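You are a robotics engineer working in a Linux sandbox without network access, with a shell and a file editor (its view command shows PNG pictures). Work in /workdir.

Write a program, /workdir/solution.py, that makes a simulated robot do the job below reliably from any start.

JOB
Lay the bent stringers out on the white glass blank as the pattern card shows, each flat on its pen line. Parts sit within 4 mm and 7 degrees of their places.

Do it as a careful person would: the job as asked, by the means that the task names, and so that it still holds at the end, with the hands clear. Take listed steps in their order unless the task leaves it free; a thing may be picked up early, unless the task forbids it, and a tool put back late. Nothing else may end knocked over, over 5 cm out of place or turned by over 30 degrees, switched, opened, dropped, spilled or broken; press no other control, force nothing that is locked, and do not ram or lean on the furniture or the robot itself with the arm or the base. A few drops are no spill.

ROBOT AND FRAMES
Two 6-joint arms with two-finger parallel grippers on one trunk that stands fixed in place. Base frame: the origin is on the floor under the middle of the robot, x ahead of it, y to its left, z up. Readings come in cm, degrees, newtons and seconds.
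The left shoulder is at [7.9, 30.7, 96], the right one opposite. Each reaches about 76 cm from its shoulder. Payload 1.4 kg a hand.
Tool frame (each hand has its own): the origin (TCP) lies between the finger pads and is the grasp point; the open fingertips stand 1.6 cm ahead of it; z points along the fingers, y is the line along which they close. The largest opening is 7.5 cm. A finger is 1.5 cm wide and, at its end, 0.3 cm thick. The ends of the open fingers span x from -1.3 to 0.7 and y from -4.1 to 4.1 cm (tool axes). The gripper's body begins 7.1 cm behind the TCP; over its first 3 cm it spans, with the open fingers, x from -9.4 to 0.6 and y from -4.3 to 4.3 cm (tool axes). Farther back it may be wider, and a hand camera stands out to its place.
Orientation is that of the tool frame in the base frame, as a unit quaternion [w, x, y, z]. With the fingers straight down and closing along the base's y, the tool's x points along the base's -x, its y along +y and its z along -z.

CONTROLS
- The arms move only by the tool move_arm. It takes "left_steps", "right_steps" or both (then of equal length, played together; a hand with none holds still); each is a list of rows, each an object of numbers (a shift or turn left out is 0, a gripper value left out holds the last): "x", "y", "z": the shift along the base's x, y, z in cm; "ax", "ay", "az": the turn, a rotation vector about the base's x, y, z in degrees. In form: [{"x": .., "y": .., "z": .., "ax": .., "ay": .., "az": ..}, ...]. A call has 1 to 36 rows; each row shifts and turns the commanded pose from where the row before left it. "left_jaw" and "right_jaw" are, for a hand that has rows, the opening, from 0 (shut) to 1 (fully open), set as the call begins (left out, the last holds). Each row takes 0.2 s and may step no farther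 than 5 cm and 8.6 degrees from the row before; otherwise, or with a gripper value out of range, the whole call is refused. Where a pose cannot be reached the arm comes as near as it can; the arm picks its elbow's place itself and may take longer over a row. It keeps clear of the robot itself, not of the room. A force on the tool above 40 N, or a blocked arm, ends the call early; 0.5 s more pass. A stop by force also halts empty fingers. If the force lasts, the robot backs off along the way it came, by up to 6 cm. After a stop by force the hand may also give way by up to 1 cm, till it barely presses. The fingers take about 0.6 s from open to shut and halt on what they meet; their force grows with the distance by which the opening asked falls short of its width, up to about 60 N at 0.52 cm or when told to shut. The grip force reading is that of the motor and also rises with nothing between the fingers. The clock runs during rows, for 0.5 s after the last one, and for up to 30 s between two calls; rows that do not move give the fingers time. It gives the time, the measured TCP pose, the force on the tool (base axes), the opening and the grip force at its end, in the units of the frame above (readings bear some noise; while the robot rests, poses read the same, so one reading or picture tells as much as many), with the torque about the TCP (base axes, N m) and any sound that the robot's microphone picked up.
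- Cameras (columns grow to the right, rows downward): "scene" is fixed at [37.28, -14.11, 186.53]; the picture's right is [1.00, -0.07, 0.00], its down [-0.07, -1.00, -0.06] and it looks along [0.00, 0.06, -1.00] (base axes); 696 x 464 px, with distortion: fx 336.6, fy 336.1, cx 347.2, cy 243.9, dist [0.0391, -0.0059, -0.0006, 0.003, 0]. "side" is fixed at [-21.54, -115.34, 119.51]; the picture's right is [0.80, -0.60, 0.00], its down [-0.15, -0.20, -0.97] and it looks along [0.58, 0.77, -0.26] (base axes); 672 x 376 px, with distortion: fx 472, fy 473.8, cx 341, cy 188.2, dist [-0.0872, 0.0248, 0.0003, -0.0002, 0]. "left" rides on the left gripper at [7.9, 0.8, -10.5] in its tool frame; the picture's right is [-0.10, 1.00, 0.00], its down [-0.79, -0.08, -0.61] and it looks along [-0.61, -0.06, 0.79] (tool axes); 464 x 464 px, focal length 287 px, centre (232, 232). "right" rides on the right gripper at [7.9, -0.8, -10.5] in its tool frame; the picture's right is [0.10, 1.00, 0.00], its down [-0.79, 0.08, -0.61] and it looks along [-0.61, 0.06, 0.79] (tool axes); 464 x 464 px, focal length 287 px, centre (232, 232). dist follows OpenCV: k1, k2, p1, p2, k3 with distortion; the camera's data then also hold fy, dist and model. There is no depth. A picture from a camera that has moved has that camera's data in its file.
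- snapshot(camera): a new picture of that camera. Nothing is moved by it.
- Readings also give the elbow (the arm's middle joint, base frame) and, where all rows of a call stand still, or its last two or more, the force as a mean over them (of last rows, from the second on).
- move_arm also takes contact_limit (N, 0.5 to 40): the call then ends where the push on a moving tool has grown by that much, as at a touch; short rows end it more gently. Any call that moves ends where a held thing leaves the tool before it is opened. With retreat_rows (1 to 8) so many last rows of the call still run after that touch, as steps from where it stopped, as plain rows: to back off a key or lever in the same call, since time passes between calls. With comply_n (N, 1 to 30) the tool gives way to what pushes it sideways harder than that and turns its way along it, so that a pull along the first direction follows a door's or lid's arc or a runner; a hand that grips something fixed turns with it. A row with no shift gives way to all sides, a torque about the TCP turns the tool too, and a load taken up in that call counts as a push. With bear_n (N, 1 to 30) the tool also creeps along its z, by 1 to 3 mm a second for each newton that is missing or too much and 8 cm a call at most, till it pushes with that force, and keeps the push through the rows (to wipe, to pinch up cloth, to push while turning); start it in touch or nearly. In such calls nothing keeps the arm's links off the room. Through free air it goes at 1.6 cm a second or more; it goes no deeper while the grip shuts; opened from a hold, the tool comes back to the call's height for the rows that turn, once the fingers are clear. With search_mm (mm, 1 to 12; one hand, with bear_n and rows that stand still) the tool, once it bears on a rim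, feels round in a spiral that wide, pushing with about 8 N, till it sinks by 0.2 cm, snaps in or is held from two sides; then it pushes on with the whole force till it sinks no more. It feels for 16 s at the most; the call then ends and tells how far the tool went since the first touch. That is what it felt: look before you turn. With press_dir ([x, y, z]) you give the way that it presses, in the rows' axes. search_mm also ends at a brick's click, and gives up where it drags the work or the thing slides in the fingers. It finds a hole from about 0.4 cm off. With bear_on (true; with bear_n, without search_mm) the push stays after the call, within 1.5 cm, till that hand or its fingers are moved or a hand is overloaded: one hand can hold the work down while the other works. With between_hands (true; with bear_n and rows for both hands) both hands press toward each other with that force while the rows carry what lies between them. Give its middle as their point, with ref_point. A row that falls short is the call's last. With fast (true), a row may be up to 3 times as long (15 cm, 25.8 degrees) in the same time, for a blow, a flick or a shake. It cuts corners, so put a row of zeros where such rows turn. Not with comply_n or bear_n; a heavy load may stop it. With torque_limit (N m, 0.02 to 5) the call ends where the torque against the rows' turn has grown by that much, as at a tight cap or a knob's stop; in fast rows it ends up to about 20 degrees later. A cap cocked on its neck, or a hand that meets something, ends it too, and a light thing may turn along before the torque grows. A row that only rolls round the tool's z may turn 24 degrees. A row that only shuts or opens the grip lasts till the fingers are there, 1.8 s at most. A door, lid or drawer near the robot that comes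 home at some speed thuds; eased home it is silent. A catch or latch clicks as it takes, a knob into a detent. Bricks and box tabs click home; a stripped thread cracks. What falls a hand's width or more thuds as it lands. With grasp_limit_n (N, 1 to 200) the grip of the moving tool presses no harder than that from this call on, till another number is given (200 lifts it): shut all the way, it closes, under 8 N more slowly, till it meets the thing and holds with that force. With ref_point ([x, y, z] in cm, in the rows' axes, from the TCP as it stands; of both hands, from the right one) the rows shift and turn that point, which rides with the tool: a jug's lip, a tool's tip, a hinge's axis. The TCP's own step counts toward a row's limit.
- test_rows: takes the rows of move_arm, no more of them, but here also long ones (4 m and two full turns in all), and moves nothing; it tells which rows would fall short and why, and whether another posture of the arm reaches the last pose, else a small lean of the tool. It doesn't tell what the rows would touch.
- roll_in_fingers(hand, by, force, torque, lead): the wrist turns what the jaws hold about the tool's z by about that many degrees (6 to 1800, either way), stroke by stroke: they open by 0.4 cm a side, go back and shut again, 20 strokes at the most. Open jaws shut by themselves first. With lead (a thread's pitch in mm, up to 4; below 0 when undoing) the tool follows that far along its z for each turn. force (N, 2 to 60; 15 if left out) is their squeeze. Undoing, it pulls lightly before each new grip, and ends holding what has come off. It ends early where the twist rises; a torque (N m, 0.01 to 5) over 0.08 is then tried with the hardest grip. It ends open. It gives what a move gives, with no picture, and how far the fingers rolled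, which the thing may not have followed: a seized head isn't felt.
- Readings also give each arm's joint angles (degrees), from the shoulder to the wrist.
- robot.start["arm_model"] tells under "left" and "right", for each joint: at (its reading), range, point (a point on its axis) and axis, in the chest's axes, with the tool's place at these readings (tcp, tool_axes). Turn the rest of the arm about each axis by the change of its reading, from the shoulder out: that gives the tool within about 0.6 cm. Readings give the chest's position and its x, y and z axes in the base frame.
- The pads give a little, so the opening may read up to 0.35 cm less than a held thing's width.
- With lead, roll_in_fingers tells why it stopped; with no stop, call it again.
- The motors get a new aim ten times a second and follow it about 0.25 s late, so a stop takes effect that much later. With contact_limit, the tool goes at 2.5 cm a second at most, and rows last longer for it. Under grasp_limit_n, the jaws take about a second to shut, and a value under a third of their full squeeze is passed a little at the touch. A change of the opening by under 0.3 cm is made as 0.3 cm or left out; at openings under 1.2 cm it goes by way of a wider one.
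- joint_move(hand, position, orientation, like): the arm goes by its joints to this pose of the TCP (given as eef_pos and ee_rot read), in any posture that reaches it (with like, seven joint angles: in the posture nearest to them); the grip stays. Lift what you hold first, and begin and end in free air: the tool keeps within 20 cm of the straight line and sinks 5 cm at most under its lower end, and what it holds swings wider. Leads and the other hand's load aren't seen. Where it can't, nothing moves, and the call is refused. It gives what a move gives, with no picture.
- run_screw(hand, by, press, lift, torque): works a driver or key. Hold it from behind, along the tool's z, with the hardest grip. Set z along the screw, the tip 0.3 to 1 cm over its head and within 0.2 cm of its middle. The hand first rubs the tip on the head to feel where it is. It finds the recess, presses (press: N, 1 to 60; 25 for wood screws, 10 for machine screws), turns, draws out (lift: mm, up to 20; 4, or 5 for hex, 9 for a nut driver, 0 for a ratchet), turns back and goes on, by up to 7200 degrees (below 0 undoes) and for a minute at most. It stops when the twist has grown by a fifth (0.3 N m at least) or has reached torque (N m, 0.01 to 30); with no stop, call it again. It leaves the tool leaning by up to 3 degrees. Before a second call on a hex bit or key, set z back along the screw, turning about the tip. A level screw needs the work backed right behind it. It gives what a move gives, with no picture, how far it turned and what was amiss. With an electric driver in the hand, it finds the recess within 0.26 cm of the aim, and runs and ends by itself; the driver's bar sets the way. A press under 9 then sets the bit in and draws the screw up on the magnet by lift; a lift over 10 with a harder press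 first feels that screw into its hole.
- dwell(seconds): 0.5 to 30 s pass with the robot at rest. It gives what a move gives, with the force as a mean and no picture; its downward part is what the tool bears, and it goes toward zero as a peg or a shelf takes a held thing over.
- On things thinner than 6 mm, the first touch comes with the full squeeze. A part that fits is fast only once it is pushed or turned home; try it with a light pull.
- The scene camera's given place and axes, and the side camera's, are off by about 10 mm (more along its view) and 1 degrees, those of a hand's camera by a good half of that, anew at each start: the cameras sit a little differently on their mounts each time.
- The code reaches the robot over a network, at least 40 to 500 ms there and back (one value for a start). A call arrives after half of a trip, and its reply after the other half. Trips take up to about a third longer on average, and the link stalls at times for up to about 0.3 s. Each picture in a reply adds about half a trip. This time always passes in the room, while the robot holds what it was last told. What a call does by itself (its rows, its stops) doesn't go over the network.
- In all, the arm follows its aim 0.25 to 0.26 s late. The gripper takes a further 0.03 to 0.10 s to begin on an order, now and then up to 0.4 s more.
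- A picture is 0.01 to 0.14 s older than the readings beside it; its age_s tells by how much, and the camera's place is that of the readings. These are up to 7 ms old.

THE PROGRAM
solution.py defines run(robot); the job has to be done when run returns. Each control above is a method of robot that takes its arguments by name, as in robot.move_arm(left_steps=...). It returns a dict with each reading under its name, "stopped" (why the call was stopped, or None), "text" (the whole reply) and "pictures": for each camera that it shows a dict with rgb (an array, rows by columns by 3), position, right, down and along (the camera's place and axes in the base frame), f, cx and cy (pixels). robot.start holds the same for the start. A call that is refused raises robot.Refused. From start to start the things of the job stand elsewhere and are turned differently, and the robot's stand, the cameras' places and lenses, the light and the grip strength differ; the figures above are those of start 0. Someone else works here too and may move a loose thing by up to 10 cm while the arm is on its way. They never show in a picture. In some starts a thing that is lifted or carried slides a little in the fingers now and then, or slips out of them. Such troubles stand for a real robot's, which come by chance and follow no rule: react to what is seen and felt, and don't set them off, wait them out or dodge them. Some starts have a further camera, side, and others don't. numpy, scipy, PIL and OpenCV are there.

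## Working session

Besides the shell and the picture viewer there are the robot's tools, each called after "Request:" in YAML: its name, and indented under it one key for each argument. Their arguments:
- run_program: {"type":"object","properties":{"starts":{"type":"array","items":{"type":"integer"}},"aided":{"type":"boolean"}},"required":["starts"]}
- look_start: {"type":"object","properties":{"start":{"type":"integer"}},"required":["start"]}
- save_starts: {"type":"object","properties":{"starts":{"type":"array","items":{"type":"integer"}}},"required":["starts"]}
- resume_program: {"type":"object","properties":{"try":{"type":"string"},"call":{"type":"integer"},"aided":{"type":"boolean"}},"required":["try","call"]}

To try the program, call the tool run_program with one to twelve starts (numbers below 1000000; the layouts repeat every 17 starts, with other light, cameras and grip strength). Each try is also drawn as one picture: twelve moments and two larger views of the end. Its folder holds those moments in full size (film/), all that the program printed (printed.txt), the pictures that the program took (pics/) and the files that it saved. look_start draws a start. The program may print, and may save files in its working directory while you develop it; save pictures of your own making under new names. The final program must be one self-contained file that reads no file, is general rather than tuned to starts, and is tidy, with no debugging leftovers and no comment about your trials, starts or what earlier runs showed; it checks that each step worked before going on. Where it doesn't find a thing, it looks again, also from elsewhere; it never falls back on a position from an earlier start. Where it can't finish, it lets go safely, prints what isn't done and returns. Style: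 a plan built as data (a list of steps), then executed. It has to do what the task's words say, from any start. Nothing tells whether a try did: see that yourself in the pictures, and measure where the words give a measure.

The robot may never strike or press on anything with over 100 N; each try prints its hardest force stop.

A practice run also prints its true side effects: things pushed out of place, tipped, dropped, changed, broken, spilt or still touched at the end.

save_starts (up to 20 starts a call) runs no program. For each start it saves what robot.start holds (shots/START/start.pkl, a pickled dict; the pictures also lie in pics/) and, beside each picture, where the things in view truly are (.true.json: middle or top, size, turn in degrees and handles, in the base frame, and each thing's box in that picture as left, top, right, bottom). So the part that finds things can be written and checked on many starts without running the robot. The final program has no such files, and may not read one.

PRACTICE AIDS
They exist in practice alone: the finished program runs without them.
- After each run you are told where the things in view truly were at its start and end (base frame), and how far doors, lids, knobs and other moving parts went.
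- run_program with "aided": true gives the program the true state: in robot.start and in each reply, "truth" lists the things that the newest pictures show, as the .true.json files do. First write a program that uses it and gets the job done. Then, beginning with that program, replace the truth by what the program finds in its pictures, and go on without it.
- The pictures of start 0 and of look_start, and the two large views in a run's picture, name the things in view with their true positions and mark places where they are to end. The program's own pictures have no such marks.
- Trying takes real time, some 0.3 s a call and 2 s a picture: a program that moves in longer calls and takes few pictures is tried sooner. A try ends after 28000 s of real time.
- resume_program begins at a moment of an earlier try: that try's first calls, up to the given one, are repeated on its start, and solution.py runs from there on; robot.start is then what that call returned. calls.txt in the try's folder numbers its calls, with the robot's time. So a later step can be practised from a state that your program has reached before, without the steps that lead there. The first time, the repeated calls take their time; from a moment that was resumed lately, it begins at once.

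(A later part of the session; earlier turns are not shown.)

```bash
cd /workdir/dev && cat p4_parts.py p5_arm.py
```

```text
# ------------------------------------------------------------ the stringers

CHANNEL = {"black": 0, "red": 1, "orange": 1, "green": 2, "blue": 3}
COLOURS = [(0.4, 0.9, 0.26), (2.27, 0.5, 0.18), (-1.92, 0.5, 0.22)]    # hue, its range, usual strength
UNSEEN = np.float32(200)
SHAPES = {kind: line - line.mean(0) for kind, line in PATTERN}


class Relief:
    """A map of the heights of the table, mat, blank, slabs and ribs; the card's ground counts as very high."""

    CELL, CORNER, SIZE = 0.1, np.array([0.0, -90.0]), (1000, 1700)

    def __init__(self, world):
        self.map = np.full(self.SIZE, TABLE, np.float32)
        for name in ("mat", "left", "right", "blank"):
            self.fixed = self.map.copy()
            if name in world.things:
                T = world.pose(name)
                self.fill(T, world.things[name].rim)
                for x, y, hx, hy in world.things[name].ribs:
                    self.fill(T, rectangle(hx, hy, RIB_HEIGHT, (x, y)))
        self.table = world.pose("mat") if "mat" in world.things else planar(*world.middle() - (4, 0), 0, TABLE)
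        self.card = world.card()
        self.fill(self.card, rectangle(25, CARD_HALF + 0.4, 30.0, (24.6, 0)))

    def cells(self, P):
        return (P[..., 1::-1] - self.CORNER[::-1]) / self.CELL

    def fill(self, T, rim):
        P, mask = apply(T, rim), np.zeros(self.SIZE, np.uint8)
        fill_hull(mask, self.cells(P))
        i, j = np.nonzero(mask)
        xy = np.c_[i, j] * self.CELL + self.CORNER
        self.map[i, j] = np.maximum(self.map[i, j], P[0, 2] - (xy - P[0, :2]) @ T[:2, 2] / T[2, 2])

    def height(self, P, heights=None):
        return sample(self.map if heights is None else heights, self.cells(np.asarray(P)), TABLE, True)


def plane_to_picture(view, corner, cell, z):
    """The homography from the cells (column along y, row along x) of a level grid to a hand camera's pixels."""
    K = np.array([[view.f[0], 0, view.centre[0]], [0, view.f[1], view.centre[1]], [0, 0, 1]])
    return K @ view.T[:3, :3].T @ np.c_[(0, cell, 0), (cell, 0, 0), np.r_[corner, z] - view.T[:3, 3]]


def disc(radius):
    return cv2.getStructuringElement(cv2.MORPH_ELLIPSE, (2 * radius + 1,) * 2)


def blur(image, sigma):
    return cv2.GaussianBlur(image, (0, 0), sigma)


def mark_rods(view, relief):
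    """Gives a located view, for each colour and pixel, its evidence of a rod, how much that counts, and above what height."""
    size = view.log.shape[::-1]
    ground = np.full(view.log.shape, TABLE, np.float32)
    walls = np.zeros(view.log.shape, np.uint8)
    for z in TABLE + np.arange(0.05, 3.0, 0.1):
        top = cv2.warpPerspective(relief.map, plane_to_picture(view, relief.CORNER, relief.CELL, z), size,
                                  flags=cv2.INTER_NEAREST, borderValue=TABLE)
        ground[top > z], walls[top > z] = z, top[top > z] > z + 0.13
    u, v = np.meshgrid(*((np.arange(n) - c) / f for n, c, f in zip(size, view.centre, view.f)))
    rays = np.dstack([u, v, np.ones_like(u)]) @ view.T[:3, :3].T
    depth = (view.T[2, 3] - TABLE) / np.maximum(-rays[..., 2], 0.01)
    x, y, _ = apply(inv(relief.table), view.T[:3, 3] + rays * depth[..., None]).transpose(2, 0, 1)
    ground[(ground > TABLE + 2.9) | (view.hidden > 0) | (depth > 46) | (x > TABLE_BACK) | (abs(y) > TABLE_HALF)] = UNSEEN
    low = ground < TABLE + 0.3
    steps = cv2.morphologyEx(ground, cv2.MORPH_GRADIENT, disc(3)) > 0.12
    walls[x < 0.3 - TABLE_FRONT] = 1
    view.ground = [np.where((cv2.dilate(walls, disc(2)) > 0) | (steps & low), UNSEEN, ground)] + [ground] * 3

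    rgb = view.rgb.astype(np.float32)
    logs = np.log(blur(rgb, 0.7) + 0.06 * np.percentile(rgb, 99) + 4)
    chroma = logs - np.roll(logs, -1, 2)
    chroma -= (cv2.medianBlur(np.clip(chroma * 100 + 128, 0, 255).astype(np.uint8), 21) - 127.5) / 100
    strength, hue = np.hypot(chroma[..., 0], chroma[..., 1]), np.arctan2(chroma[..., 1], chroma[..., 0])
    colours = [strength / usual * np.clip(1 + (span - abs(wrap(hue - h))) / 0.4, 0, 1) for h, span, usual in COLOURS]
    grey = rgb.mean(2) + 3
    dark = (1 - grey / cv2.morphologyEx(blur(grey, 0.7), cv2.MORPH_CLOSE, disc(7))) / 0.6
    usual = cv2.medianBlur(np.clip(grey, 0, 255).astype(np.uint8), 15) + 0.5
    odd = abs(blur(grey, 0.4) - usual) / usual / 0.22
    width = np.clip(2 * ROD * view.f[0] / (depth - 1), 1, 6)
    view.rods = [ridges(e.astype(np.float32), width) for e in [np.where(low, odd, dark)] + colours]
    view.rods[0] *= np.clip(2 - blur(strength, 1.0) / 0.09, 0, 1)
    near = np.clip(1.7 - depth / 40, 0, 1)
    votes = [cv2.dilate(vote(e), disc(1)) for e in view.rods]
    view.yes = [(100 * near * v).astype(np.uint8) for v in votes]
    view.say = [(100 * near * (1 - 0.55 * low * (1 - votes[0]))).astype(np.uint8)] + [(100 * near).astype(np.uint8)] * 3


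def ridges(image, width, sigma=1.5):
    """How much each pixel looks like the middle of a bright line that wide; 1 for a line of height 1."""
    smooth = blur(image, sigma)
    xx, yy, xy, x, y = (cv2.Sobel(smooth, -1, i, j, scale=s) for i, j, s in
                        ((2, 0, 0.25), (0, 2, 0.25), (1, 1, 0.25), (1, 0, 0.125), (0, 1, 0.125)))
    root = np.hypot((xx - yy) / 2, xy)
    across, along = root - (xx + yy) / 2, -root - (xx + yy) / 2
    spread = sigma ** 2 + 0.9 + width ** 2 / 12
    height = (across - 0.5 * abs(along)) * spread ** 1.5 * 2.5 / width
    off_middle = np.hypot(x, y) / np.maximum(across, 1e-6)
    return (np.maximum(height, 0) * np.clip(1.6 - off_middle / 1.2, 0, 1)).astype(np.float32)


def vote(evidence):
    return np.clip((evidence - 0.25) / 0.3, 0, 1)


class Sweep:
    """For each colour, how well the views agree on a rod at each point above a rectangle of the table."""

    CELL, LEVELS, DOUBT = 0.17, 24, 0.25

    def __init__(self, views, low, high):
        self.origin = np.r_[low, TABLE + 0.1]
        rows, columns = ((np.asarray(high) - low) / self.CELL + 1).astype(int)
        self.agreed = np.zeros((4, rows, columns, self.LEVELS), np.float32)
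        for level in range(self.LEVELS):
            z = self.origin[2] + level * self.CELL
            sums = np.zeros((6, rows, columns), np.uint16)
            for view in views:
                H = plane_to_picture(view, low, self.CELL, z)
                front = np.add.outer(H[2, 1] * np.arange(rows) + H[2, 2], H[2, 0] * np.arange(columns)) > 0
                seen = [ground < z for ground in view.ground[:2]]
                for total, image, k in zip(sums, view.yes + view.say[:2], (0, 1, 1, 1, 0, 1)):
                    total += front * cv2.warpPerspective(image * seen[k], H, (columns, rows),
                                                         flags=cv2.WARP_INVERSE_MAP | cv2.INTER_LINEAR)
            self.agreed[..., level] = (sums[:4] / 100 + self.DOUBT) / (sums[[4, 5, 5, 5]] / 100 + 1)

    def cloud(self, channel):
        """The points at which the views agree best."""
        agreed = self.agreed[channel]
        found = agreed.max(2) > 0.56
        return np.c_[np.argwhere(found), agreed[found].argmax(1)] * self.CELL + self.origin

    def guesses(self, kind, count=40):
        """Parts laid through random triples of the cloud's points, two on one leg and one on the next; the best ones."""
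        cloud, shape, random = self.cloud(CHANNEL[kind]), SHAPES[kind], np.random.default_rng(0)
        if len(cloud) < 12:
            return []
        anchors = random.permutation(cloud)[:2500]
        near = cKDTree(anchors).query(anchors, 260, distance_upper_bound=5.5)[1]
        agreed = np.pad(self.agreed[CHANNEL[kind]], 1, constant_values=self.DOUBT)
        samples = along_lines([shape], 0.3, 0.2)[0]
        scores, poses = np.zeros(len(anchors)), np.tile(np.eye(4), (len(anchors), 1, 1))
        bends = list(itertools.product(range(1, len(shape) - 1), (1, -1)))
        for k, order in bends * (120 // len(bends)):
            x, leg = unit(shape[k + order] - shape[k]), unit(shape[k - order] - shape[k])
            y = unit(leg - (leg @ x) * x)
            b, c = anchors[near[np.arange(len(near)), random.integers((near < len(near)).sum(1), size=(2, len(near)))]] - anchors
            u = units(b)
            v = c - (c * u).sum(1, keepdims=True) * u
            along = (c * u).sum(1) - np.linalg.norm(v, axis=1) * (leg @ x) / (leg @ y)
            u, along = u * np.sign(-along)[:, None], -abs(along)
            T = poses_of(np.stack([u, units(v), np.cross(u, units(v))], 2), anchors + u * along[:, None])
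            some = np.flatnonzero((np.linalg.norm(b, axis=1) > 1) & (np.linalg.norm(v, axis=1) > 0.8) & (abs(T[:, 2, 2]) > 0.6))
            T = T[some] @ inv(pose(np.c_[x, y, np.cross(x, y)], shape[k]))
            cells = np.round((T[:, :3, :3] @ samples.T + T[:, :3, 3:] - self.origin[:, None]) / self.CELL).astype(int) + 1
            score = agreed[tuple(np.clip(cells[:, i], 0, agreed.shape[i] - 1) for i in range(3))].mean(1)
            better = score > scores[some]
            scores[some[better]], poses[some[better]] = score[better], T[better]
        left, parts = np.argsort(-scores)[:(scores > 0.42).sum()], []
        P = apply(poses, samples[::2])
        while len(left) and len(parts) < count:
            parts.append(Part(kind, poses[left[0]]))
            left = left[line_distance(P[left], parts[-1].line()).max(1) > 0.9]
        return parts


def line_distance(P, line):
    """The distance of points from a polyline."""
    a, d = line[:-1], np.diff(line, axis=0)
    D = np.asarray(P)[..., None, :] - a
    t = np.clip((D * d).sum(-1) / ((d * d).sum(-1) + 1e-9), 0, 1)
    return np.linalg.norm(D - t[..., None] * d, axis=-1).min(-1)


def rigid_fit(P, Q):
    """The pose that best carries the points P to Q."""
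    u, _, v = np.linalg.svd((Q - Q.mean(0)).T @ (P - P.mean(0)))
    R = u @ np.diag([1, 1, np.linalg.det(u @ v)]) @ v
    return pose(R, Q.mean(0) - R @ P.mean(0))


def overhang(P, middle):
    """How far, seen from above, a point lies outside the hull of others; below zero inside."""
    return -cv2.pointPolygonTest(cv2.convexHull(P[:, :2].astype(np.float32)), tuple(middle[:2]), True)


class Part:
    """A stringer and where it lies."""

    def __init__(self, kind, T):
        self.kind, self.T, self.shape = kind, T, SHAPES[kind]
        self.samples, self.ways, self.legs = along_lines([self.shape], 0.25, 0.35)
        self.merit, self.stale, self.fresh, self.target = 1.0, False, False, None

    def line(self):
        return apply(self.T, self.shape)

    def points(self):
        return along_lines([self.line()], 0.2, 0)[0]

    def distance(self, other):
        """How near two parts come to each other, seen from above."""
        return line_distance(self.points()[:, :2], other.line()[:, :2]).min()

    def height_over(self, other):
        """How much higher than another part this one is where they cross, or None."""
        P, Q = self.points(), other.points()
        far, k = cKDTree(Q[:, :2]).query(P[:, :2])
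        return (P[:, 2] - Q[k, 2])[far < 0.3].max() if far.min() < 0.3 else None

    def rests_on(self, relief):
        """Whether the part could lie so: on top of things or under the blank, neither sunk nor afloat."""
        P = self.points()
        gaps = P[:, 2] - ROD - relief.height(P)
        return P[:, 2].min() > TABLE - 0.9 and gaps.min() < 0.9 and np.percentile(P[:, 2] - relief.height(P, relief.fixed), 20) > -0.3

    def balanced(self, relief, others):
        """Whether the part's middle is borne by what it touches."""
        P = self.points()
        touching = P[:, 2] - relief.height(P) < ROD + 0.45
        for other in others:
            touching |= line_distance(P, other.line()) < 0.55
        return touching.any() and overhang(P[touching], P.mean(0)) < 0.8

    def seen_in(self, view, P):
        uv = view.project(P)
        return (sample(view.ground[CHANNEL[self.kind]], uv, UNSEEN, True) < P[:, 2] + 0.12) \
            & ((P - view.T[:3, 3]) @ view.T[:3, 2] > 3)

    def fit(self, views, reaches=(0.35, 0.2, 0.12), spread=(0.1, 0.1, 0.1, 0.3, 0.3, 0.3), frame=None):
        """Moves the part onto its lines in the views; the spread tells how far it may turn and shift in the frame."""
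        frame = pose(None, self.T[:3, 3]) if frame is None else frame
        x, first = np.zeros(6), inv(frame) @ self.T
        for reach in reaches:
            H = np.diag(np.array(spread, float) ** -2)
            g = H @ x
            P, ways = apply(self.T, self.samples), self.ways @ self.T[:3, :3].T
            for view in views:
                show = self.seen_in(view, P)
                if show.sum() < 3:
                    continue
                scale = view.f[0] / np.linalg.norm(P[show] - view.T[:3, 3], axis=1)
                pixels = np.maximum(reach * scale, 1.5)
                cut = Across(view, P[show], ways[show], int(pixels.max()) + 2, spread=1)
                response = sample(view.rods[CHANNEL[self.kind]], cut.places, 0).mean(2)
                offset, height = cut.peaks(response, response > 0.3, pixels)
                J = pixel_jacobian(view, view.T, P[show], cut.normal) @ adjoint(frame)
                w = vote(height) / (1 + (2 * offset / pixels) ** 2) / (0.4 + 0.002 * scale ** 2 * show.sum() ** 0.5)
                H += J.T @ (J * w[:, None])
                g -= J.T @ (w * offset)
            x -= np.linalg.solve(H, g)
            self.T = frame @ twist(x) @ first
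        return self

    def track(self, view, spread, frame):
        """Finds the part in one view, within some spreads of its pose; gives the share of it that shows there."""
        steps = np.random.default_rng(0).normal(size=(6000, 6)) * np.linspace(0, 1.6, 6000)[:, None]
        T = frame @ poses_of(Rotation.from_rotvec((steps * spread)[:, :3]).as_matrix(), (steps * spread)[:, 3:]) \
            @ inv(frame) @ self.T
        uv = view.project(apply(T, self.samples[::2]))
        evidence = blur(cv2.dilate(vote(view.rods[CHANNEL[self.kind]]), disc(1)), 1.0)
        evidence[view.hidden > 0] = 0.5
        self.T = T[np.argmax(sample(evidence, uv, 0.5).mean(1) - 0.006 * (steps ** 2).sum(1))]
        self.fit([view], (0.25, 0.15, 0.1), spread, frame)
        total, count = self.votes([view])
        shares = (np.bincount(self.legs, total) + 0.5) / (np.bincount(self.legs, count) + 1.0)
        return min(total.sum() / (count.sum() + 1.0), shares.min() + 0.3)

    def votes(self, views, taken=None):
        """For each sample point the views' votes for a rod, and all their votes."""
        P, k = apply(self.T, self.samples), CHANNEL[self.kind]
        sums = np.zeros((2, len(P)))
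        for i, view in enumerate(views):
            show = self.seen_in(view, P)
            if show.any():
                uv = view.project(P)
                if taken is not None:
                    show &= sample(taken[i], uv, 1, True) == 0
                sums += [show * sample(image, uv, 0) / 100 for image in (view.yes[k], view.say[k])]
        return sums

    def support(self, views, taken=None):
        """The length (cm) on each leg that the views bear out, and the whole length that they speak against."""
        total, count = self.votes(views, taken)
        agreed, weight = total / (count + 1e-6), np.minimum(count / min(len(views), 1.6), 1)
        return (0.25 * np.bincount(self.legs, weight * np.clip(agreed / 0.4 - 0.75, 0, 1)),
                0.25 * (weight * np.clip(1.5 - agreed / 0.4, 0, 1)).sum())


def find_parts(views, relief, low, high, known=()):
    """The stringers, besides the known ones, that the views show within a rectangle of the table."""
    sweep = Sweep(views, low, high)
    taken = [np.zeros(view.log.shape, np.uint8) for view in views]
    options = [guess.fit(views) for kind in SHAPES for guess in sweep.guesses(kind)]
    options = [part for part in options if part.rests_on(relief)]

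    def merit(part):
        legs, against = part.support(views, taken)
        part.bent = np.sort(legs)[-2] > 0.7 and against < 0.3 * legs.sum()
        part.merit = (legs.sum() - 1.5 * against) / (0.25 * len(part.samples))
        return legs.sum() - 1.5 * against + 2 * part.bent - 2.5

    def take(part):
        for view, mask in zip(views, taken):
            view.draw(mask, part.line(), 4)

    for part in known:
        take(part)
    chosen = []
    while options:
        merits = [merit(part) for part in options]
        best = options[int(np.argmax(merits))]
        if max(merits) > 0:
            chosen.append(best)
            take(best)
        options = [part for part, m in zip(options, merits) if m > 0 and part is not best]
    return [part for part in chosen if part.bent
            and (part.merit > 0.8 or part.balanced(relief, [other for other in [*chosen, *known] if other is not part]))]


# -------------------------------------------------------------------- arms

CAMERA_PLACE = np.array([7.9, 0.0, -10.45])
BEAM = np.array([[-20.0, -42.0, 78.0], [16.2, 42.0, 85.0]])


def box_distance(P, low, high):
    return np.linalg.norm(np.maximum(np.maximum(low - P, P - high), 0), axis=-1)


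def room(hand, tools, opening, card, load=np.zeros((0, 3))):
    """For each tool pose, the least distance of the wrist, the hand and its load from the card, the beam and the table."""
    w = opening / 2
    balls = np.array([[-1.8, w + 1.5, -5.2, 3.0], [-1.8, -w - 1.5, -5.2, 3.0], [-1.8, 2.3, -8.3, 3.0], [-1.8, -2.3, -8.3, 3.0],
                      [-7.0, 2.3, -8.3, 3.0], [-7.0, -2.3, -8.3, 3.0], [8.4, 0.8 * SIDE[hand], -11.3, 2.3],
                      [3.0, 0.0, -12.5, 1.5], [-CRANK, 0.0, -12.5, 3.2], [-CRANK, 0.0, -17.0, 3.5],
                      [-0.8, w + 0.3, -1.8, 1.7], [-0.8, -w - 0.3, -1.8, 1.7], *flat(load)])
    a = ik(hand, tools)[0]
    forearm = Rotation.from_euler("ZY", np.c_[a[:, 0], a[:, 1:4].sum(1)]).as_matrix()
    wrist = apply(tools, [(-CRANK, 0, -HAND)]) + np.stack([7.0 * forearm[..., 0], WRIST * forearm[..., 2]], 1)
    centres, radii = np.concatenate([wrist, apply(tools, balls[:, :3])], 1), np.r_[3.9, 4.0, balls[:, 3]]
    on_card = apply(inv(card @ pose(ry(CARD_LEAN))), centres)
    gaps = np.min([box_distance(on_card, (0, -CARD_HALF, -5), (30, CARD_HALF, CARD_HEIGHT)),
                   box_distance(centres, *BEAM), card[0, 3] + 14.0 - centres[..., 0]], 0)
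    return np.minimum((gaps - radii).min(1), (centres[:, :12, 2] - radii[:12]).min(1) - TABLE - 1.0)


def fingertips(opening):
    return np.array([(x, y * (opening / 2 + 0.27), TIP) for x in (-0.55, 0.55) for y in (-1, 1)])


def row(a, b):
    """The move_arm row that leads from pose a to pose b."""
    values = np.r_[b[:3, 3] - a[:3, 3], np.degrees(rotvec(b[:3, :3] @ a[:3, :3].T))]
    return dict(zip(("x", "y", "z", "ax", "ay", "az"), map(float, values)))


def rows_between(a, b, step, turn):
    far, angle = gap(a, b)
    return int(max(far / step, angle / turn)) + 1


def joint_path(hand, a, b):
    """Joint angles on the way from a to b, without a, a row apart."""
    probe = [fk(hand, a + (b - a) * t) for t in np.linspace(0, 1, 9)]
    rows = np.max([np.divide(gap(p, q), (3.3, 7.5)) for p, q in zip(probe, probe[1:])])
    return [a + (b - a) * t for t in np.linspace(0, 1, int(rows * 8) + 2)[1:]]


class Trouble(Exception):
    """A step did not work."""


def play(paths, opening=None, **options):
    """Commands each arm's poses together, a row each."""
    robot = next(iter(paths)).robot
    if opening is not None:
        options.update({arm.hand + "_jaw": opening / JAW for arm in paths})
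    for first in range(0, max(map(len, paths.values())), 36):
        ways = {arm: [arm.command] + path[first:first + 36] for arm, path in paths.items()}
        reply = robot.move_arm(**{arm.hand + "_steps": [row(a, b) for a, b in zip(way, way[1:])]
                                  for arm, way in ways.items()}, **options)
        for arm, way in ways.items():
            arm.read(reply)
            arm.command = arm.reading if reply["stopped"] else way[-1]
        if reply["stopped"]:
            raise Trouble(f"the arm stopped: {reply['stopped']}")


def slide(goals, step, still=1, **options):
    """Takes each arm straight to its commanded pose."""
    count = max(rows_between(arm.command, goal, step, 5.0) for arm, goal in goals.items())
    play({arm: [between(arm.command, goal, min(k / count, 1)) for k in range(1, count + still + 1)]
          for arm, goal in goals.items()}, **options)


class Arm:
    """One arm. It is aimed with true tool poses, which the world's model turns into what the joints must read."""

    CLEAR = TABLE + 4.4

    def __init__(self, robot, world, hand):
        self.robot, self.world, self.hand = robot, world, hand
        self.read(robot.start)
        self.command = self.reading
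        self.error, self.load = np.eye(4), np.zeros((0, 3))
        self.rest = pose(rz(0.8 * SIDE[hand]) @ DOWN, (21.0, 46.0 * SIDE[hand], 96.0))

    def read(self, reply):
        self.reading = read_pose(reply, self.hand)
        self.joints = ik(self.hand, self.reading)[0]
        self.opening = reply[self.hand + "_width"]
        self.force = np.array(reply[self.hand + "_contact_force"])

    def tool(self):
        return self.error @ self.world.tool(self.hand, self.joints)

    def aim(self, T):
        return self.world.reading_for(self.hand, inv(self.error) @ T)

    def jaws(self, opening, squeeze=200.0):
        play({self: [self.command] * 2}, opening, grasp_limit_n=squeeze)

    def slide(self, T, step=1.5, **options):
        """Goes straight to a true pose."""
        slide({self: self.aim(T)}, step, **options)

    def nudge(self, T, step=1.0, **options):
        """Changes the command by what the tool lacks of a true pose, so that the joints' friction is made up for."""
        goal = self.aim(T)
        turn = goal[:3, :3] @ self.reading[:3, :3].T
        slide({self: pose(turn @ self.command[:3, :3], self.command[:3, 3] + goal[:3, 3] - self.reading[:3, 3])}, step, **options)

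    def settle(self, T, tolerance, tries=4):
        """Nudges the tool until it is at a true pose."""
        for _ in range(tries):
            far, angle = gap(self.tool(), T)
            if far < tolerance and angle < 12 * tolerance:
                break
            self.nudge(T)

    def cleared(self, T, opening=JAW):
        """The pose, raised if need be so that the fingers and their load pass over all that lies on the table."""
        return raised(T, max(0, self.CLEAR - apply(T, np.vstack([fingertips(opening), self.load]))[:, 2].min()))

    def room(self, tools, opening=JAW):
        return room(self.hand, np.array(tools), opening, self.world.card(), self.load)

    def route(self, goal, opening):
        """Poses on a way that keeps the hand clear of the room, by way of a high pose if need be."""
        a, b = ik(self.hand, self.command)[0], ik(self.hand, goal)[0]
        wanted = min(2.5, self.room([self.command, goal], opening).min() - 0.3)
        drawn_in = np.radians([-5, 5, -5, 0])
        ways = [[a, b]] + [[a, np.r_[(a[0] + b[0]) / 2, np.radians(high), 0, (a[5] + b[5]) / 2], b]
                           for high in ((25, 5, -35), (10, 0, -25), (0, 0, -10), (-10, 5, -2))]
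        best = None
        for way in ways + [[a, np.r_[a[0], drawn_in, a[5]], np.r_[b[0], drawn_in, b[5]], b]]:
            path = [self.cleared(fk(self.hand, q), opening) for p, r in zip(way, way[1:]) for q in joint_path(self.hand, p, r)]
            lack = wanted - self.room(path, opening).min()
            if best is None or lack < best[0]:
                best = lack, path
            if lack <= 0:
                break
        path = [self.command] + best[1] + [goal]
        return [between(p, q, (k + 1) / n) for p, q in zip(path, path[1:])
                for n in [rows_between(p, q, 4.6, 8.4)] for k in range(n)]

    def travel(self, T, opening=None, onward=None):
        """Goes through free air to a true pose, and from there straight onward to another."""
        if gap(self.cleared(self.tool(), self.opening), self.tool())[0] > 0.6:
            self.slide(self.cleared(self.tool(), self.opening), still=0)
        self.error = np.eye(4)
        path = self.route(self.aim(T), opening or self.opening)
        goal = path[-1] if onward is None else self.aim(onward)
        play({self: path + [between(path[-1], goal, t) for t in ((1, 1) if onward is None else (0, 0.4, 0.8, 1, 1))]}, opening)
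        if gap(self.reading, goal)[0] > 3:
            self.command = self.reading
            raise Trouble(f"the {self.hand} arm fell short")

    def look_pose(self, target, distance, azimuth):
        """A free pose that shows the target, as near as may be to the given distance and direction."""
        R = rz(azimuth) @ LOOK_TURNS
        T = poses_of(R, target - (R @ (CAMERA_PLACE + distance * LOOK_SCALES * unit([-0.42, 0, 0.91]))[..., None])[..., 0])
        return next(iter(T[(ik(self.hand, T)[1] > 0.12) & (T[:, 2, 3] > 81) & (self.room(T) > 2.5)]), None)

    def picture(self):
        picture = self.robot.snapshot(camera=self.hand)["pictures"][self.hand]
        return hand_view(picture, self.hand, self.opening, self.world.nominal[self.hand])


LOOK_CHOICES = sorted(itertools.product(np.radians(np.arange(-180, 180, 15)), np.radians([0, 10, -10, 20, -20, -30]),
                                        np.radians([0, 12, -12, 24, -24]), (1, 0.85, 1.15)),
                      key=lambda c: abs(c[0]) + 2 * abs(c[1]) + 2.5 * abs(c[2]) + 2 * abs(c[3] - 1))
LOOK_TURNS = np.array([rz(yaw) @ ry(pitch) @ rx(roll) @ DOWN for yaw, pitch, roll, _ in LOOK_CHOICES])
LOOK_SCALES = np.array(LOOK_CHOICES)[:, 3:]
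```

```bash
cd /workdir/dev && cat p6_grasp.py dbg.py
```

```text
# ------------------------------------------------------ planning the grasps

OPENINGS, LET_GO = (1.7, 1.2), 1.3
DEEPEST, DROP, HOVER = 0.42, 0.12, 4.5
Move = namedtuple("Move", "cost part goal hand tool opening pressed grip")


def finger_profile(z):
    """The finger's back edge, front edge and thickness at a tool z."""
    return [np.interp(-z, -FINGER[:, 0], FINGER[:, k]) for k in (1, 2, 3)]


def underside(opening, margin):
    """Points on the lower surface of the space that the fingers sweep as they shut, grown by a margin."""
    points = []
    for z in (TIP, 1.3, 0.9, 0.4, -0.4):
        back, front, thick = finger_profile(z)
        half = opening / 2 + thick + margin
        points += [(x, y, z) for x in np.linspace(back - margin, front + margin, 6 if z == TIP else 2)
                   for y in np.linspace(-half, half, 9)]
    return np.array(points)


def headroom(tools, points, relief):
    """How far each tool pose can sink before one of the points meets the relief."""
    P = apply(tools, points)
    return (P[..., 2] - relief.height(P)).min(-1)


def clearance(tools, opening, P):
    """For each tool pose, the distance of rods through the points P from the space that the fingers sweep."""
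    x, y, z = apply(inv(tools), np.vstack([P, np.zeros(3)])).transpose(2, 0, 1)
    back, front, thick = finger_profile(z)
    return np.max([back - x, x - front, abs(y) - opening / 2 - thick, z - TIP], 0).min(1) - ROD


def points_near(part, others):
    P = np.vstack([other.points() for other in others] + [np.zeros((0, 3))])
    return P[line_distance(P[:, :2], part.line()[:, :2]) < 2.5]


class Grasps:
    """The ways to pinch a part across one of its legs, with what each is likely to cost."""

    def __init__(self, part, others, relief, misses):
        self.part, self.card = part, relief.card
        found = [self.on_leg(leg, opening, points_near(part, others), relief)
                 for leg in range(len(part.shape) - 1) for opening in OPENINGS]
        self.cost, self.tools, self.openings, self.pressed, self.grips = (np.concatenate(a) for a in zip(*found))
        for miss in misses:
            self.cost += 1.5 * (np.linalg.norm(self.tools[:, :3, 3] - miss[:3, 3], axis=1) < 1.2)
        self.reach = {hand: self.reach_cost(hand, self.tools) for hand in SIDE}

    def on_leg(self, leg, opening, obstacles, relief):
        line = self.part.line()
        a, b = line[leg], line[leg + 1]
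        length = np.linalg.norm(b - a)
        t, way, pitch, roll = np.array(list(itertools.product(
            np.linspace(0.7, length - 0.7, round(length / 0.35) - 2), (1, -1),
            np.radians(np.arange(-40, 41, 10)), np.radians([0, 15, -15])))).T
        u, spots = way[:, None] * unit(b - a), a + t[:, None] * unit(b - a)
        y = Rotation.from_rotvec(u * roll[:, None]).apply(units(np.cross((0, 0, -1.0), u)))
        down = np.cross(u, y)
        z = Rotation.from_rotvec(y * pitch[:, None]).apply(down)
        R = np.stack([np.cross(y, z), y, z], 2)
        corner = np.c_[-0.55 * np.sign(pitch), 0 * t, TIP + 0 * t]
        tools = poses_of(R, spots - (R @ corner[..., None])[..., 0])
        sure, likely = (headroom(tools, underside(opening, margin), relief) for margin in (0.25, -0.1))
        pressed = likely < DEEPEST + 0.15
        depth = np.where(pressed, likely, DEEPEST)
        tools = raised(tools, -depth)
        own = np.delete(along_lines([line], 0.2, 0)[0], along_lines([line], 0.2, 0)[2] == leg, 0)
        free = clearance(tools, opening, np.vstack([obstacles, own]))
        middle = apply(inv(tools), line.mean(0, keepdims=True))[:, 0]
        lean = np.arccos(-z[:, 2])
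        cost = (2.5 * lean ** 2 + 1.5 * pitch ** 2 + 3 * abs(roll) + 0.12 * np.linalg.norm(middle, axis=1) + 0.2 * (middle[:, 0] < 0)
                + 5 * np.clip(0.8 - free, 0, 1) ** 2 + 3 * np.clip(depth + 0.1 - sure - 0.15 * pressed, 0, 0.6)
                + 10 * np.clip(0.08 - depth, 0, 1) + 0.5 * np.clip(1.2 - np.minimum(t, length - t), 0, 1)
                + 0.5 * (opening < OPENINGS[0]))
        keep = (free > 0.1) & (depth > -0.12) & (lean < 0.8)
        grips = poses_of(np.stack([u, y, down], 2), spots)
        return cost[keep], tools[keep], np.full(keep.sum(), opening), pressed[keep], grips[keep]

    def reach_cost(self, hand, tools):
        above = raised(tools, HOVER)
        margin = np.minimum(ik(hand, tools)[1], ik(hand, above)[1])
        cost, near = np.full(len(tools), np.inf), margin > 0.1
        if near.any():
            free = np.min([room(hand, T[near], OPENINGS[0], self.card) for T in (tools, above)], 0)
            cost[near] = np.where(free > 0.6, 12 * np.clip(0.35 - margin[near], 0, 1) ** 2 + 0.5 * np.clip(2.5 - free, 0, 2) ** 2, np.inf)
        return cost

    def best(self, goals, others):
        """The cheapest move that lays the part down as one of the goals (parts), or None."""
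        moves = []
        for goal, hand in itertools.product(goals, SIDE):
            some = np.flatnonzero(np.isfinite(self.reach[hand]))
            if len(some):
                lays = goal.T @ inv(self.part.T) @ self.tools[some]
                cost = (self.cost[some] + self.reach[hand][some] + self.reach_cost(hand, lays)
                        + 2.5 * np.arccos(np.clip(-lays[:, 2, 2], -1, 1)) ** 2 + 6 * lays[:, 2, 1] ** 2)
                cost[(clearance(lays, LET_GO, points_near(goal, others)) < 0.2) | (lays[:, 2, 2] > -0.65)] = np.inf
                k = some[cost.argmin()]
                moves.append(Move(cost.min(), self.part, goal, hand, self.tools[k], self.openings[k], self.pressed[k], self.grips[k]))
        return cheapest(moves)


def cheapest(moves):
    return min((move for move in moves if move and move.cost < np.inf), key=lambda move: move.cost, default=None)


def ways_to_lie(part, line):
    """The poses, as parts, in which a part covers a level polyline without being turned over."""
    goals = []
    for order in (line, line[::-1]):
        T = rigid_fit(part.shape, order)
        if abs(apply(T, part.shape) - order).max() < 0.2 and T[2, 2] * part.T[2, 2] > 0:
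            goals.append(Part(part.kind, T))
    return goals


def misfit(part, line):
    """How far a part is from lying on a polyline: the shift of its middle (cm) and its turn (degrees)."""
    def apart(goal):
        middle = pose(None, (part.shape.min(0) + part.shape.max(0)) / 2)
        return gap(part.T @ middle, goal.T @ middle)

    return min(map(apart, ways_to_lie(part, line)), key=lambda g: g[0] + g[1] / 15, default=(np.inf, np.inf))


def parking_places(part, relief, allowed, count=150):
    """Random level poses, among the allowed ones, in which the part would rest firmly; the nearest first."""
    random, goals = np.random.default_rng(0), []
    upright = pose(rx(0 if part.T[2, 2] > 0 else np.pi))
    for x, y, turn in random.uniform((-13, -46, -np.pi), (12, 46, np.pi), (2500, 3)):
        T = relief.table @ planar(x, y, turn, 0) @ upright
        P = apply(T, np.vstack([part.shape, part.samples]))
        heights = relief.height(P)
        around = relief.height(P + np.array([[[0.5, 0.5, 0]], [[0.5, -0.5, 0]], [[-0.5, 0.5, 0]], [[-0.5, -0.5, 0]]]))
        if (around.max() < min(heights.max() + 0.12, TABLE + 2.5) and apply(inv(relief.table), P)[:, 0].min() > 2 - TABLE_FRONT
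                and overhang(P[heights > heights.max() - 0.12], P.mean(0)) < -0.45 and allowed(P)):
            goals.append(Part(part.kind, raised(T, heights.max() + ROD - T[2, 3])))
            if len(goals) == count:
                break
    return sorted(goals, key=lambda goal: np.linalg.norm(goal.T[:2, 3] - (part.T[:2, 3] + relief.table[:2, 3]) / 2))


# ---------------------------------------------------------- moving the blank

LEAN, LIFT, INSET = math.radians(30), 3.0, 5.0


def squared(B):
    """The blank's pose with those of its axes that lie nearest to the robot's."""
    return B @ pose(rz(wrap(4 * heading(B)) / 4 - heading(B)))


def blank_grid(step):
    return flat(list(itertools.product(np.linspace(-BLANK_HALF, BLANK_HALF, round(2 * BLANK_HALF / step) + 1), repeat=2)))


def beyond_blank(B, P):
    """How far points lie outside the blank's outline; below zero inside."""
    return abs(apply(inv(B), P)[:, :2]).max(1) - BLANK_HALF


def resting_blank(x, y, turn, relief):
    """The pose in which the blank comes to rest with its middle there, and whether it neither rocks nor slopes much."""
    P = apply(planar(x, y, turn, 0), blank_grid(0.45))
    P[:, 2] = np.where(apply(inv(relief.table), P)[:, 0] > 0.5 - TABLE_FRONT, relief.height(P, relief.fixed), TABLE - 5)
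    rows = np.c_[P[:, :2] - (x, y), np.ones(len(P))]
    planes = np.array([linprog((dx, dy, 1), -rows, -P[:, 2], bounds=(None, None)).x for dx in (-1.2, 1.2) for dy in (-1.2, 1.2)])
    a, b, z = planes.mean(0)
    firm = np.ptp(planes[:, :2], axis=0).max() < 0.025 and math.hypot(a, b) < 0.14
    return pose(rot((b, -a, 0)) @ rz(turn), (x, y, z)) @ pose(None, (0, 0, BLANK_THICK)), firm


def blank_hold(B, hand, pitch, out=0.0):
    """The tool's pose that leans outward and sets its outer fingertip against the foot of the blank's side."""
    s, B = SIDE[hand], squared(B)
    R = B[:3, :3] @ rx(-s * LEAN) @ ry(pitch) @ DOWN
    return pose(R, apply(B, (0, s * (BLANK_HALF + out), -BLANK_THICK)) - R @ (-0.55 * np.sign(pitch), s * JAW / 2, TIP))


def hold_pitch(hand, places, card):
    """The least pitch of the tool with which a hand can hold and lift the blank at all these places, or None."""
    for pitch in np.radians([0, -12, 12, -24]):
        tools = np.array([raised(blank_hold(B, hand, pitch, out), up) for B in places for out in (1, -INSET) for up in (0, LIFT + 2)])
        if ik(hand, tools)[1].min() > 0.06 and room(hand, tools, JAW, card).min() > 0.3:
            return pitch
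    return None


# ---- development log
import pickle, time
np.set_printoptions(precision=2,suppress=True,linewidth=200)
_LOG=open('debug.txt','w'); _T0=time.time(); _N=[0]; _VIEWS=[]; _FIT=['']; _REP=[]
_NAMES={'long corner stringer':'black','short corner stringer':'red','hook stringer':'orange','square loop stringer':'green','zigzag stringer':'blue'}
def _w(*a): print(f"[{_N[0]}]",*a,file=_LOG,flush=True)
_print=print
def print(*a,**k):
    if 'file' in k: return _print(*a,**k)
    _w('##',*a); _print(*a,**k)
def _slim(v): return dict(rgb=cv2.imencode('.jpg',v.rgb,[1,92])[1],T=v.T,f=v.f,centre=v.centre,hand=v.hand,opening=v.opening,joints=v.joints,n=_N[0],lines=[])
def _c(p): return p.T[:3,3].round(1)
def note(tag,*a):
    if tag=='look': _VIEWS.append(_slim(a[0])); _VIEWS[-1]['tag']='look'; _VIEWS[-1]['fit']={'blank':_FIT[0]}; _VIEWS[-1]['slack']=a[0].slack
    elif tag=='locate':
        _FIT[0]=f'{a[1]}/{a[2]}'
        if a[2][0]>=8 and a[1][0]<0.6*a[2][0]: _w('   weak',_FIT[0],a[0].slack)
    elif tag=='check':
        job=a[0]; _w('CHECK',len(job.laid()),' '.join(f'{t}:{m[0]:.2f}/{m[1]:.0f}' for t,p in job.laid().items() for m in [misfit(p,job.line(t))]))
    elif tag=='parts':
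        job,views=a; _w('PARTS',len(job.parts),len(views),' '.join(f"{p.kind[:3]}{_c(p)}{p.merit:.2f}" for p in job.parts if not hasattr(p,'_m')))
        for p in job.parts: p._m=p.merit
        if len(views)<13:
            for v in views: _VIEWS.append(_slim(v)); _VIEWS[-1]['tag']='scan'; _VIEWS[-1]['lines']=[p.line() for p in job.parts]
    elif tag=='pick':
        job,m,share,g=a; _VIEWS[-1]['tag']='pick'; _VIEWS[-1]['lines']=[m.part.line()]
        _w(f"PICK v{len(_VIEWS)-1} {m.part.kind} {_c(m.part)} ->{m.goal.target} {m.hand} cost {m.cost:.1f} open {m.opening} pr {m.pressed} z {m.tool[:3,2]} share {share:.2f} moved {g[0]:.2f} {g[1]:.1f} t={time.time()-_T0:.0f}")
    elif tag=='shut':
        arm,tool=a; _w(f"  shut w {arm.opening:.2f} off {apply(inv(tool),arm.tool()[:3,3])} F {arm.force.round(0)}")
    elif tag=='hover':
        arm,share,off,g,grip=a; _VIEWS[-1]['tag']='hover'; _VIEWS[-1]['lines']=[p.line() for p in _JOB[0].parts]
        _w(f"  hover v{len(_VIEWS)-1} share {share:.2f} off {off} ang {g[1]:.1f} grip {grip[:3,3]} n {grip[:3,2]} F {arm.force.round(0)} sl {_VIEWS[-1]['slack']} {_VIEWS[-1]['fit']['blank']}")
    elif tag=='laid':
        job,m,share=a; _VIEWS[-1]['tag']='laid'; _VIEWS[-1]['lines']=[p.line() for p in job.parts]
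        _w(f"  laid v{len(_VIEWS)-1} share {share:.2f}",'' if m.goal.target is None else np.round(misfit(m.part,job.line(m.goal.target)),2),len(job.laid()))
    elif tag=='end':
        job=a[0]; _w('END',len(job.laid()),job.world.pose('blank')[:3,3],f"t={time.time()-_T0:.0f}")
    else: _w(tag,*a)
_JOB=[None]; _init=Job.__init__
def _i(self,robot): _JOB[0]=self; _init(self,robot)
Job.__init__=_i
class _R:
    def __init__(s,r): s._r=r; s.start=r.start; s.Refused=r.Refused
    def __getattr__(s,k):
        f=getattr(s._r,k)
        def g(**o):
            _N[0]+=1; r=f(**o)
            _REP.append((k,o,{q:({c:{x:y for x,y in p.items() if x!='rgb'} for c,p in v.items()} if q=='pictures' else v) for q,v in r.items() if q!='text'},{h:m.command for h,m in _JOB[0].arms.items()}))
            return r
        return g
_run=run
def run(robot):
    try: _run(_R(robot))
    finally:
        pickle.dump(_VIEWS,open('views.pkl','wb')); pickle.dump((robot.start,_REP),open('replies.pkl','wb'))
        j=_JOB[0]; pickle.dump(dict(parts=[(p.kind,p.T) for p in j.parts],x=j.world.x,blank=j.world.pose('blank')),open('end.pkl','wb'))
```

```bash
cd /workdir/dev && sed -n 1,300p p7_job.py
```

```text
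# ------------------------------------------------------------------ the job

# Where a hand looks from: ahead of and outward from the middle of a place, and from which direction (degrees).
SURVEY = [(0, -5, 0), (0, 8, -70), (-7, 14, -35), (8, 14, 20), (-6, 28, 0), (7, 27, -90), (-11, 38, 35), (-3, 46, -30),
          (10, 44, 10), (15, 33, 50), (17, 18, -20), (3, 30, 80), (-12, 22, -80), (-10, 3, -40), (11, 0, -45)]
OVERVIEW = [(ahead, out, turn) for out in (4, 22, 40) for ahead, turn in ((-6, 0), (4, -45))]
CLOSE_LOOK = [(0, 0, 0), (1, -1, -75), (-1, 1, 75), (0, 0, -35)]
WIDE_LOOK = [(6, 6, 10), (5, -6, -70), (-6, -6, -20), (-5, 6, 70), (0, 0, 40), (0, 0, -45)]
BLANK_LOOK = [(-3, 3, 20), (4, 4, -25), (0, 1, -80)]
# Shift (cm) and turn (degrees) up to which a part counts as laid: at first, after several tries, and with the blank aside.
GOOD, FAIR, ROUGH = (0.24, 4.0), (0.32, 5.5), (0.7, 9.0)
# How far a part may have turned and shifted since it was last seen: loose, just laid, and in the fingers.
LOOSE = (0.03, 0.03, 0.08, 0.35, 0.35, 0.05)
LAID = (0.005, 0.005, 0.08, 0.3, 0.3, 0.02)
HELD = (0.2, 0.08, 0.015, 0.35, 0.04, 0.08)
SQUEEZE, PRESS = 15.0, 0.45


def note(*a):
    pass


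class BlankMoved(Trouble):
    """The blank does not show where it is thought to be."""


class Job:
    """What the robot knows of the work, and the steps that do it."""

    def __init__(self, robot):
        self.robot = robot
        self.world = World({hand: inv(read_pose(robot.start, hand)) @ View(robot.start["pictures"][hand]).T for hand in SIDE})
        self.arms = {hand: Arm(robot, self.world, hand) for hand in SIDE}
        self.parts, self.misses, self.tries, self.parkings = [], [], [0] * len(PATTERN), 0
        self.relief = self.blank = self.home = self.unseen = self.held = None
        self.checked, self.surveys = False, 0

    # What is known

    def line(self, target):
        """Where the rod's middle belongs for one of the pattern's lines."""
        return apply(self.blank, PATTERN[target][1] + (0, 0, ROD))

    def aside(self):
        far, angle = gap(self.blank, self.home)
        return far > 2.5 or angle > 12

    def laid(self, limit=None):
        """The parts that lie on their lines, by line."""
        limits = [limit or (ROUGH if self.aside() else GOOD if tries < 3 else FAIR) for tries in self.tries]
        return {target: part for target, (kind, _) in enumerate(PATTERN) for part in self.parts
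                if part.kind == kind and not part.stale and np.linalg.norm(part.T[:3, 3] - self.line(target).mean(0)) < 1.2
                and np.all(np.less(misfit(part, self.line(target)), limits[target]))}

    def free_lines(self):
        laid = self.laid()
        return [target for target in range(len(PATTERN)) if target not in laid]

    def lacking(self, kind):
        known = [part for part in self.parts if part.kind == kind and len(self.misses_at(part)) < 3]
        return len(known) < sum(k == kind for k, _ in PATTERN)

    def pinned(self, part):
        P = apply(inv(self.blank), part.points())
        under = abs(P[:, :2]).max(1) < BLANK_HALF - 0.15
        return under.any() and P[under, 2].max() < -0.35

    def in_the_way(self, part):
        """Whether the part lies on the blank, or where the blank is to go back to."""
        return min(beyond_blank(B, part.points()).min() for B in (self.blank, self.home)) < 0.3 and not self.pinned(part)

    def others(self, part):
        return [other for other in self.parts if other is not part]

    def misses_at(self, part):
        return [tool for kind, tool in self.misses if kind == part.kind and line_distance(tool[:2, 3], part.line()[:, :2]) < 2]

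    def follow_blank(self):
        """Takes over the blank's pose from the world's model; the parts that lie on it go along."""
        now = self.world.pose("blank")
        for part in self.parts:
            if beyond_blank(self.blank, part.line()).max() < 0 and not self.pinned(part):
                part.T = now @ inv(self.blank) @ part.T
        self.blank = now

    # Looking

    def use(self, hand):
        """The arm, once the other one is out of its way."""
        for arm in self.arms.values():
            if arm.hand != hand and gap(arm.tool(), arm.rest)[0] > 4:
                arm.travel(arm.rest, JAW)
        return self.arms[hand]

    def tour(self, hand, middle, stations, distance):
        """Pictures from stations round a place."""
        arm, views = self.use(hand), []
        for ahead, out, azimuth in stations:
            target = np.r_[middle[:2] + (ahead, SIDE[hand] * out), TABLE + 1]
            T = arm.look_pose(target, distance, SIDE[hand] * math.radians(azimuth))
            if T is not None:
                arm.travel(T, JAW)
                views.append(arm.picture())
        return views

    def both_tour(self, middle, stations, distance):
        away_first = sorted(SIDE, key=lambda hand: -gap(self.arms[hand].tool(), self.arms[hand].rest)[0])
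        return [view for hand in away_first for view in self.tour(hand, middle, stations, distance)]

    def locate(self, view):
        """Works out where a view was taken from; tells whether the blank shows where it is thought to be."""
        rods, spread = [part.line() for part in self.parts], self.world.P.copy()
        for doubt in (0.01, 0.4):
            self.world.loosen("blank", doubt)
            fit, due = self.world.locate(view, learn=False, rods=rods)["blank"]
            note("locate", view, fit, due)
            if due[0] < 8 or fit[0] > 0.5 * due[0] or fit[1] > 0.5 * due[1] + 10:
                self.world.learn(view)
                self.follow_blank()
                return True
        self.world.P = spread
        return False

    def look(self, arm):
        """A located picture from where the arm stands; the arm is aimed by it from then on."""
        view = arm.picture()
        if not self.locate(view):
            raise BlankMoved("the blank is not where it was")
        arm.error = view.T @ inv(self.world.mount(arm.hand)) @ inv(self.world.tool(arm.hand, view.joints))
        mark_rods(view, self.relief)
        note("look", view)
        return view

    def take_in(self, views, middle, reach):
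        """Brings what is known of the parts within a rectangle into line with the located views."""
        self.relief, laid = Relief(self.world), self.laid().values()
        for view in views:
            mark_rods(view, self.relief)

        def inside(part):
            return np.all(abs(part.T[:2, 3] - middle[:2]) < reach)

        def borne_out(part):
            legs, against = (part.fit(views, spread=LAID) if part in laid else part.fit(views)).support(views)
            return against < 0.2 * legs.sum() + 0.3 and (part not in laid or legs.sum() > 2)

        kept = [part for part in self.parts if not inside(part) or not part.stale and borne_out(part)]
        found = find_parts(views, self.relief, middle[:2] - reach - 5, middle[:2] + reach + 5, [p for p in kept if not p.stale])
        self.parts = found + [old for old in kept if not old.stale or not any(
            new.kind == old.kind and gap(new.T, old.T)[0] < 2.5 for new in found)]
        for part in self.parts:
            part.fresh = inside(part) and np.max(reach) < 7
        for part in found:
            part.stale = part.merit < 0.7 and not part.fresh
        note("parts", self, views)

    def study(self, views, middle, reach):
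        if sum(not self.locate(view) for view in views) > 0.4 * len(views):
            raise BlankMoved("the blank is not where it was")
        self.take_in(views, middle, np.array(reach))

    def seek(self, part):
        """Looks closely where a part was, and farther round if it has gone."""
        middle, hand = part.T[:3, 3], "left" if part.T[1, 3] > 0 else "right"
        self.study(self.tour(hand, middle, CLOSE_LOOK, 20), middle, 5)
        if self.lacking(part.kind) and not any(p.kind == part.kind and p.fresh for p in self.parts
                                                           if p not in self.laid().values()):
            self.study(self.tour(hand, middle, WIDE_LOOK, 25), middle, 13)

    def find_blank(self, guess, reach):
        """Finds the blank anew, within some cm of a guess, and looks over what lies on and round it."""
        views = self.both_tour(guess[:3, 3], BLANK_LOOK, 27)
        self.world.put("blank", blank_at(guess))
        for view in views:
            self.world.hide_fingers(view, 3)
            view.T = self.world.camera_model(view, self.world.x)[0]
        T, score = refine_search(self.world, "blank", views, (reach, reach), np.linspace(-3 * reach, 3 * reach, 15))
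        note("find_blank", T[:3, 3], score)
        if score < 0.45:
            self.world.put("blank", blank_at(self.blank, 0.05))
            raise BlankMoved("the blank was not found")
        self.world.put("blank", blank_at(T, 0.2))
        self.world.loosen("blank", 1.0)
        for _ in range(2):
            for view in views:
                self.locate(view)
        self.study(views, self.blank[:3, 3], 14)

    # Planning the moves

    def moves_to_lines(self, grasps, free, others):
        """For each free line the best move that lays the part on it, clear of the other parts, or None."""
        moves = []
        for target in free:
            goals = [goal for goal in ways_to_lie(grasps.part, self.line(target))
                     if all(goal.distance(other) > 0.7 or self.pinned(other) for other in others)]
            for goal in goals:
                goal.target = target
            moves.append(grasps.best(goals, others))
        return moves

    def parking_move(self, grasps, free):
        """The best move that sets a part down out of the way, where it can be taken again for a free line."""
        part, others, moves = grasps.part, self.others(grasps.part), []
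        clearing, aside = self.in_the_way(part), self.aside()

        def allowed(P):
            return ((not clearing and not aside or min(beyond_blank(B, P).min() for B in (self.blank, self.home)) > 2)
                    and all(line_distance(P[:, :2], other.line()[:, :2]).min() > 1.6 for other in others))

        for goal in parking_places(part, self.relief, allowed):
            move = grasps.best([goal], others)
            onward = move and cheapest(self.moves_to_lines(Grasps(goal, others, self.relief, []), free, []))
            if onward or move and clearing:
                moves.append(move._replace(cost=move.cost + (onward.cost if onward else 10) + 3))
                if len(moves) == 15:
                    break
        return cheapest(moves)

    def lateness(self, part):
        """What speaks for leaving a part till later: others lie on it, it is in nobody's way, or it is doubtful."""
        heights = [other.height_over(part) for other in self.others(part) if not self.pinned(other)]
        return (sum(np.interp(h, (-0.1, 0.15), (0, 12)) for h in heights if h is not None)
                + 6 * (not self.in_the_way(part)) + self.doubt(part))

    def doubt(self, part):
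        return 40 * max(0, 0.7 - part.merit) + 2 * len(self.misses_at(part))

    def next_move(self):
        """The move to make next, or None if no known part can be brought nearer to its place."""
        self.relief, laid, options = Relief(self.world), self.laid(), []
        for kind in SHAPES:
            free = [t for t, (k, _) in enumerate(PATTERN) if k == kind and t not in laid and self.tries[t] < 8]
            loose = [part for part in self.parts if part.kind == kind and part not in laid.values()
                     and not self.pinned(part) and len(self.misses_at(part)) < (6 if part.merit > 0.7 else 2)]
            if free and loose:
                grasps = [Grasps(part, self.others(part), self.relief, self.misses_at(part)) for part in loose]
                table = [self.moves_to_lines(g, free, self.others(g.part)) for g in grasps]
                costs = np.array([[(move.cost if move else 12) + self.doubt(part) - 4 * (misfit(part, self.line(t))[0] < 1.5)
                                   for t, move in zip(free, moves)] for part, moves in zip(loose, table)])
                options += [(self.lateness(loose[i]) + min(costs[i, j], 5.5), grasps[i], table[i][j], table[i], free)
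                            for i, j in zip(*linear_sum_assignment(costs))]
        for _, grasps, move, moves, free in sorted(options, key=lambda option: option[0]):
            if move is None or move.cost > 5:
                move, unhindered = cheapest(moves), cheapest(self.moves_to_lines(grasps, free, []))
                if self.parkings < 14 and (not unhindered or unhindered.cost > 5 or not move and self.in_the_way(grasps.part)):
                    move = cheapest([move, self.parking_move(grasps, free)])
            if move:
                return move
        return None

    # Moving one part

    def open_up(self, arm, T):
        """The opening that gives the camera the best view and still has room."""
        return JAW if arm.room([T])[0] > 1 else 3.5

    def check_hold(self, arm, part):
        if not 0.1 < arm.opening < 0.34:
            raise Trouble(f"the fingers do not hold the {part.kind} stringer; they are {arm.opening:.2f} cm apart")

    def pick(self, arm, move):
        """Pinches the part and lifts it; gives its pose in the tool and the frame of the pinch."""
        part, planned = move.part, move.part.T
        above = arm.cleared(raised(move.tool, HOVER))
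        arm.travel(above, self.open_up(arm, above))
        view = self.look(arm)
        share = part.track(view, LOOSE, pose(None, part.T[:3, 3]))
        note("pick", self, move, share, gap(planned, part.T))
        if share < 0.75 and not part.fresh:
            part.T, part.stale = planned, True
            raise Trouble(f"the {part.kind} stringer is not where it was")
        if share < 0.5:
            part.T = planned
        tool, pinch = (part.T @ inv(planned) @ T for T in (move.tool, move.grip))
        self.misses.append((part.kind, tool))
        for other in self.others(part):
            height = other.height_over(part)
            other.stale |= height is not None and height > -0.1 and not self.pinned(other)
            other.fresh = False
        part.stale, self.checked = True, False
        arm.jaws(move.opening)
        arm.slide(raised(tool, 1.4))
        arm.settle(raised(tool, 1.2), 0.2, 2)
        arm.nudge(raised(tool, -PRESS if move.pressed else 0), 0.6)
        if not move.pressed:
            arm.settle(tool, 0.15, 3)
        arm.jaws(0, SQUEEZE)
        note("shut", arm, tool)
        self.check_hold(arm, part)
        along = (inv(pinch) @ arm.tool() @ inv(tool) @ pinch)[0, 3]
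        grip, pinch = inv(tool) @ pinch @ pose(None, (-along, 0, 0)) @ inv(pinch) @ part.T, inv(tool) @ pinch
        arm.load, self.held = apply(grip, part.shape), (arm, part, grip)
        arm.slide(raised(tool, 1.5), 0.5, still=0)
        arm.slide(arm.cleared(raised(tool, HOVER), 0), still=0)
        self.check_hold(arm, part)
        self.misses.pop()
        return grip, pinch
```

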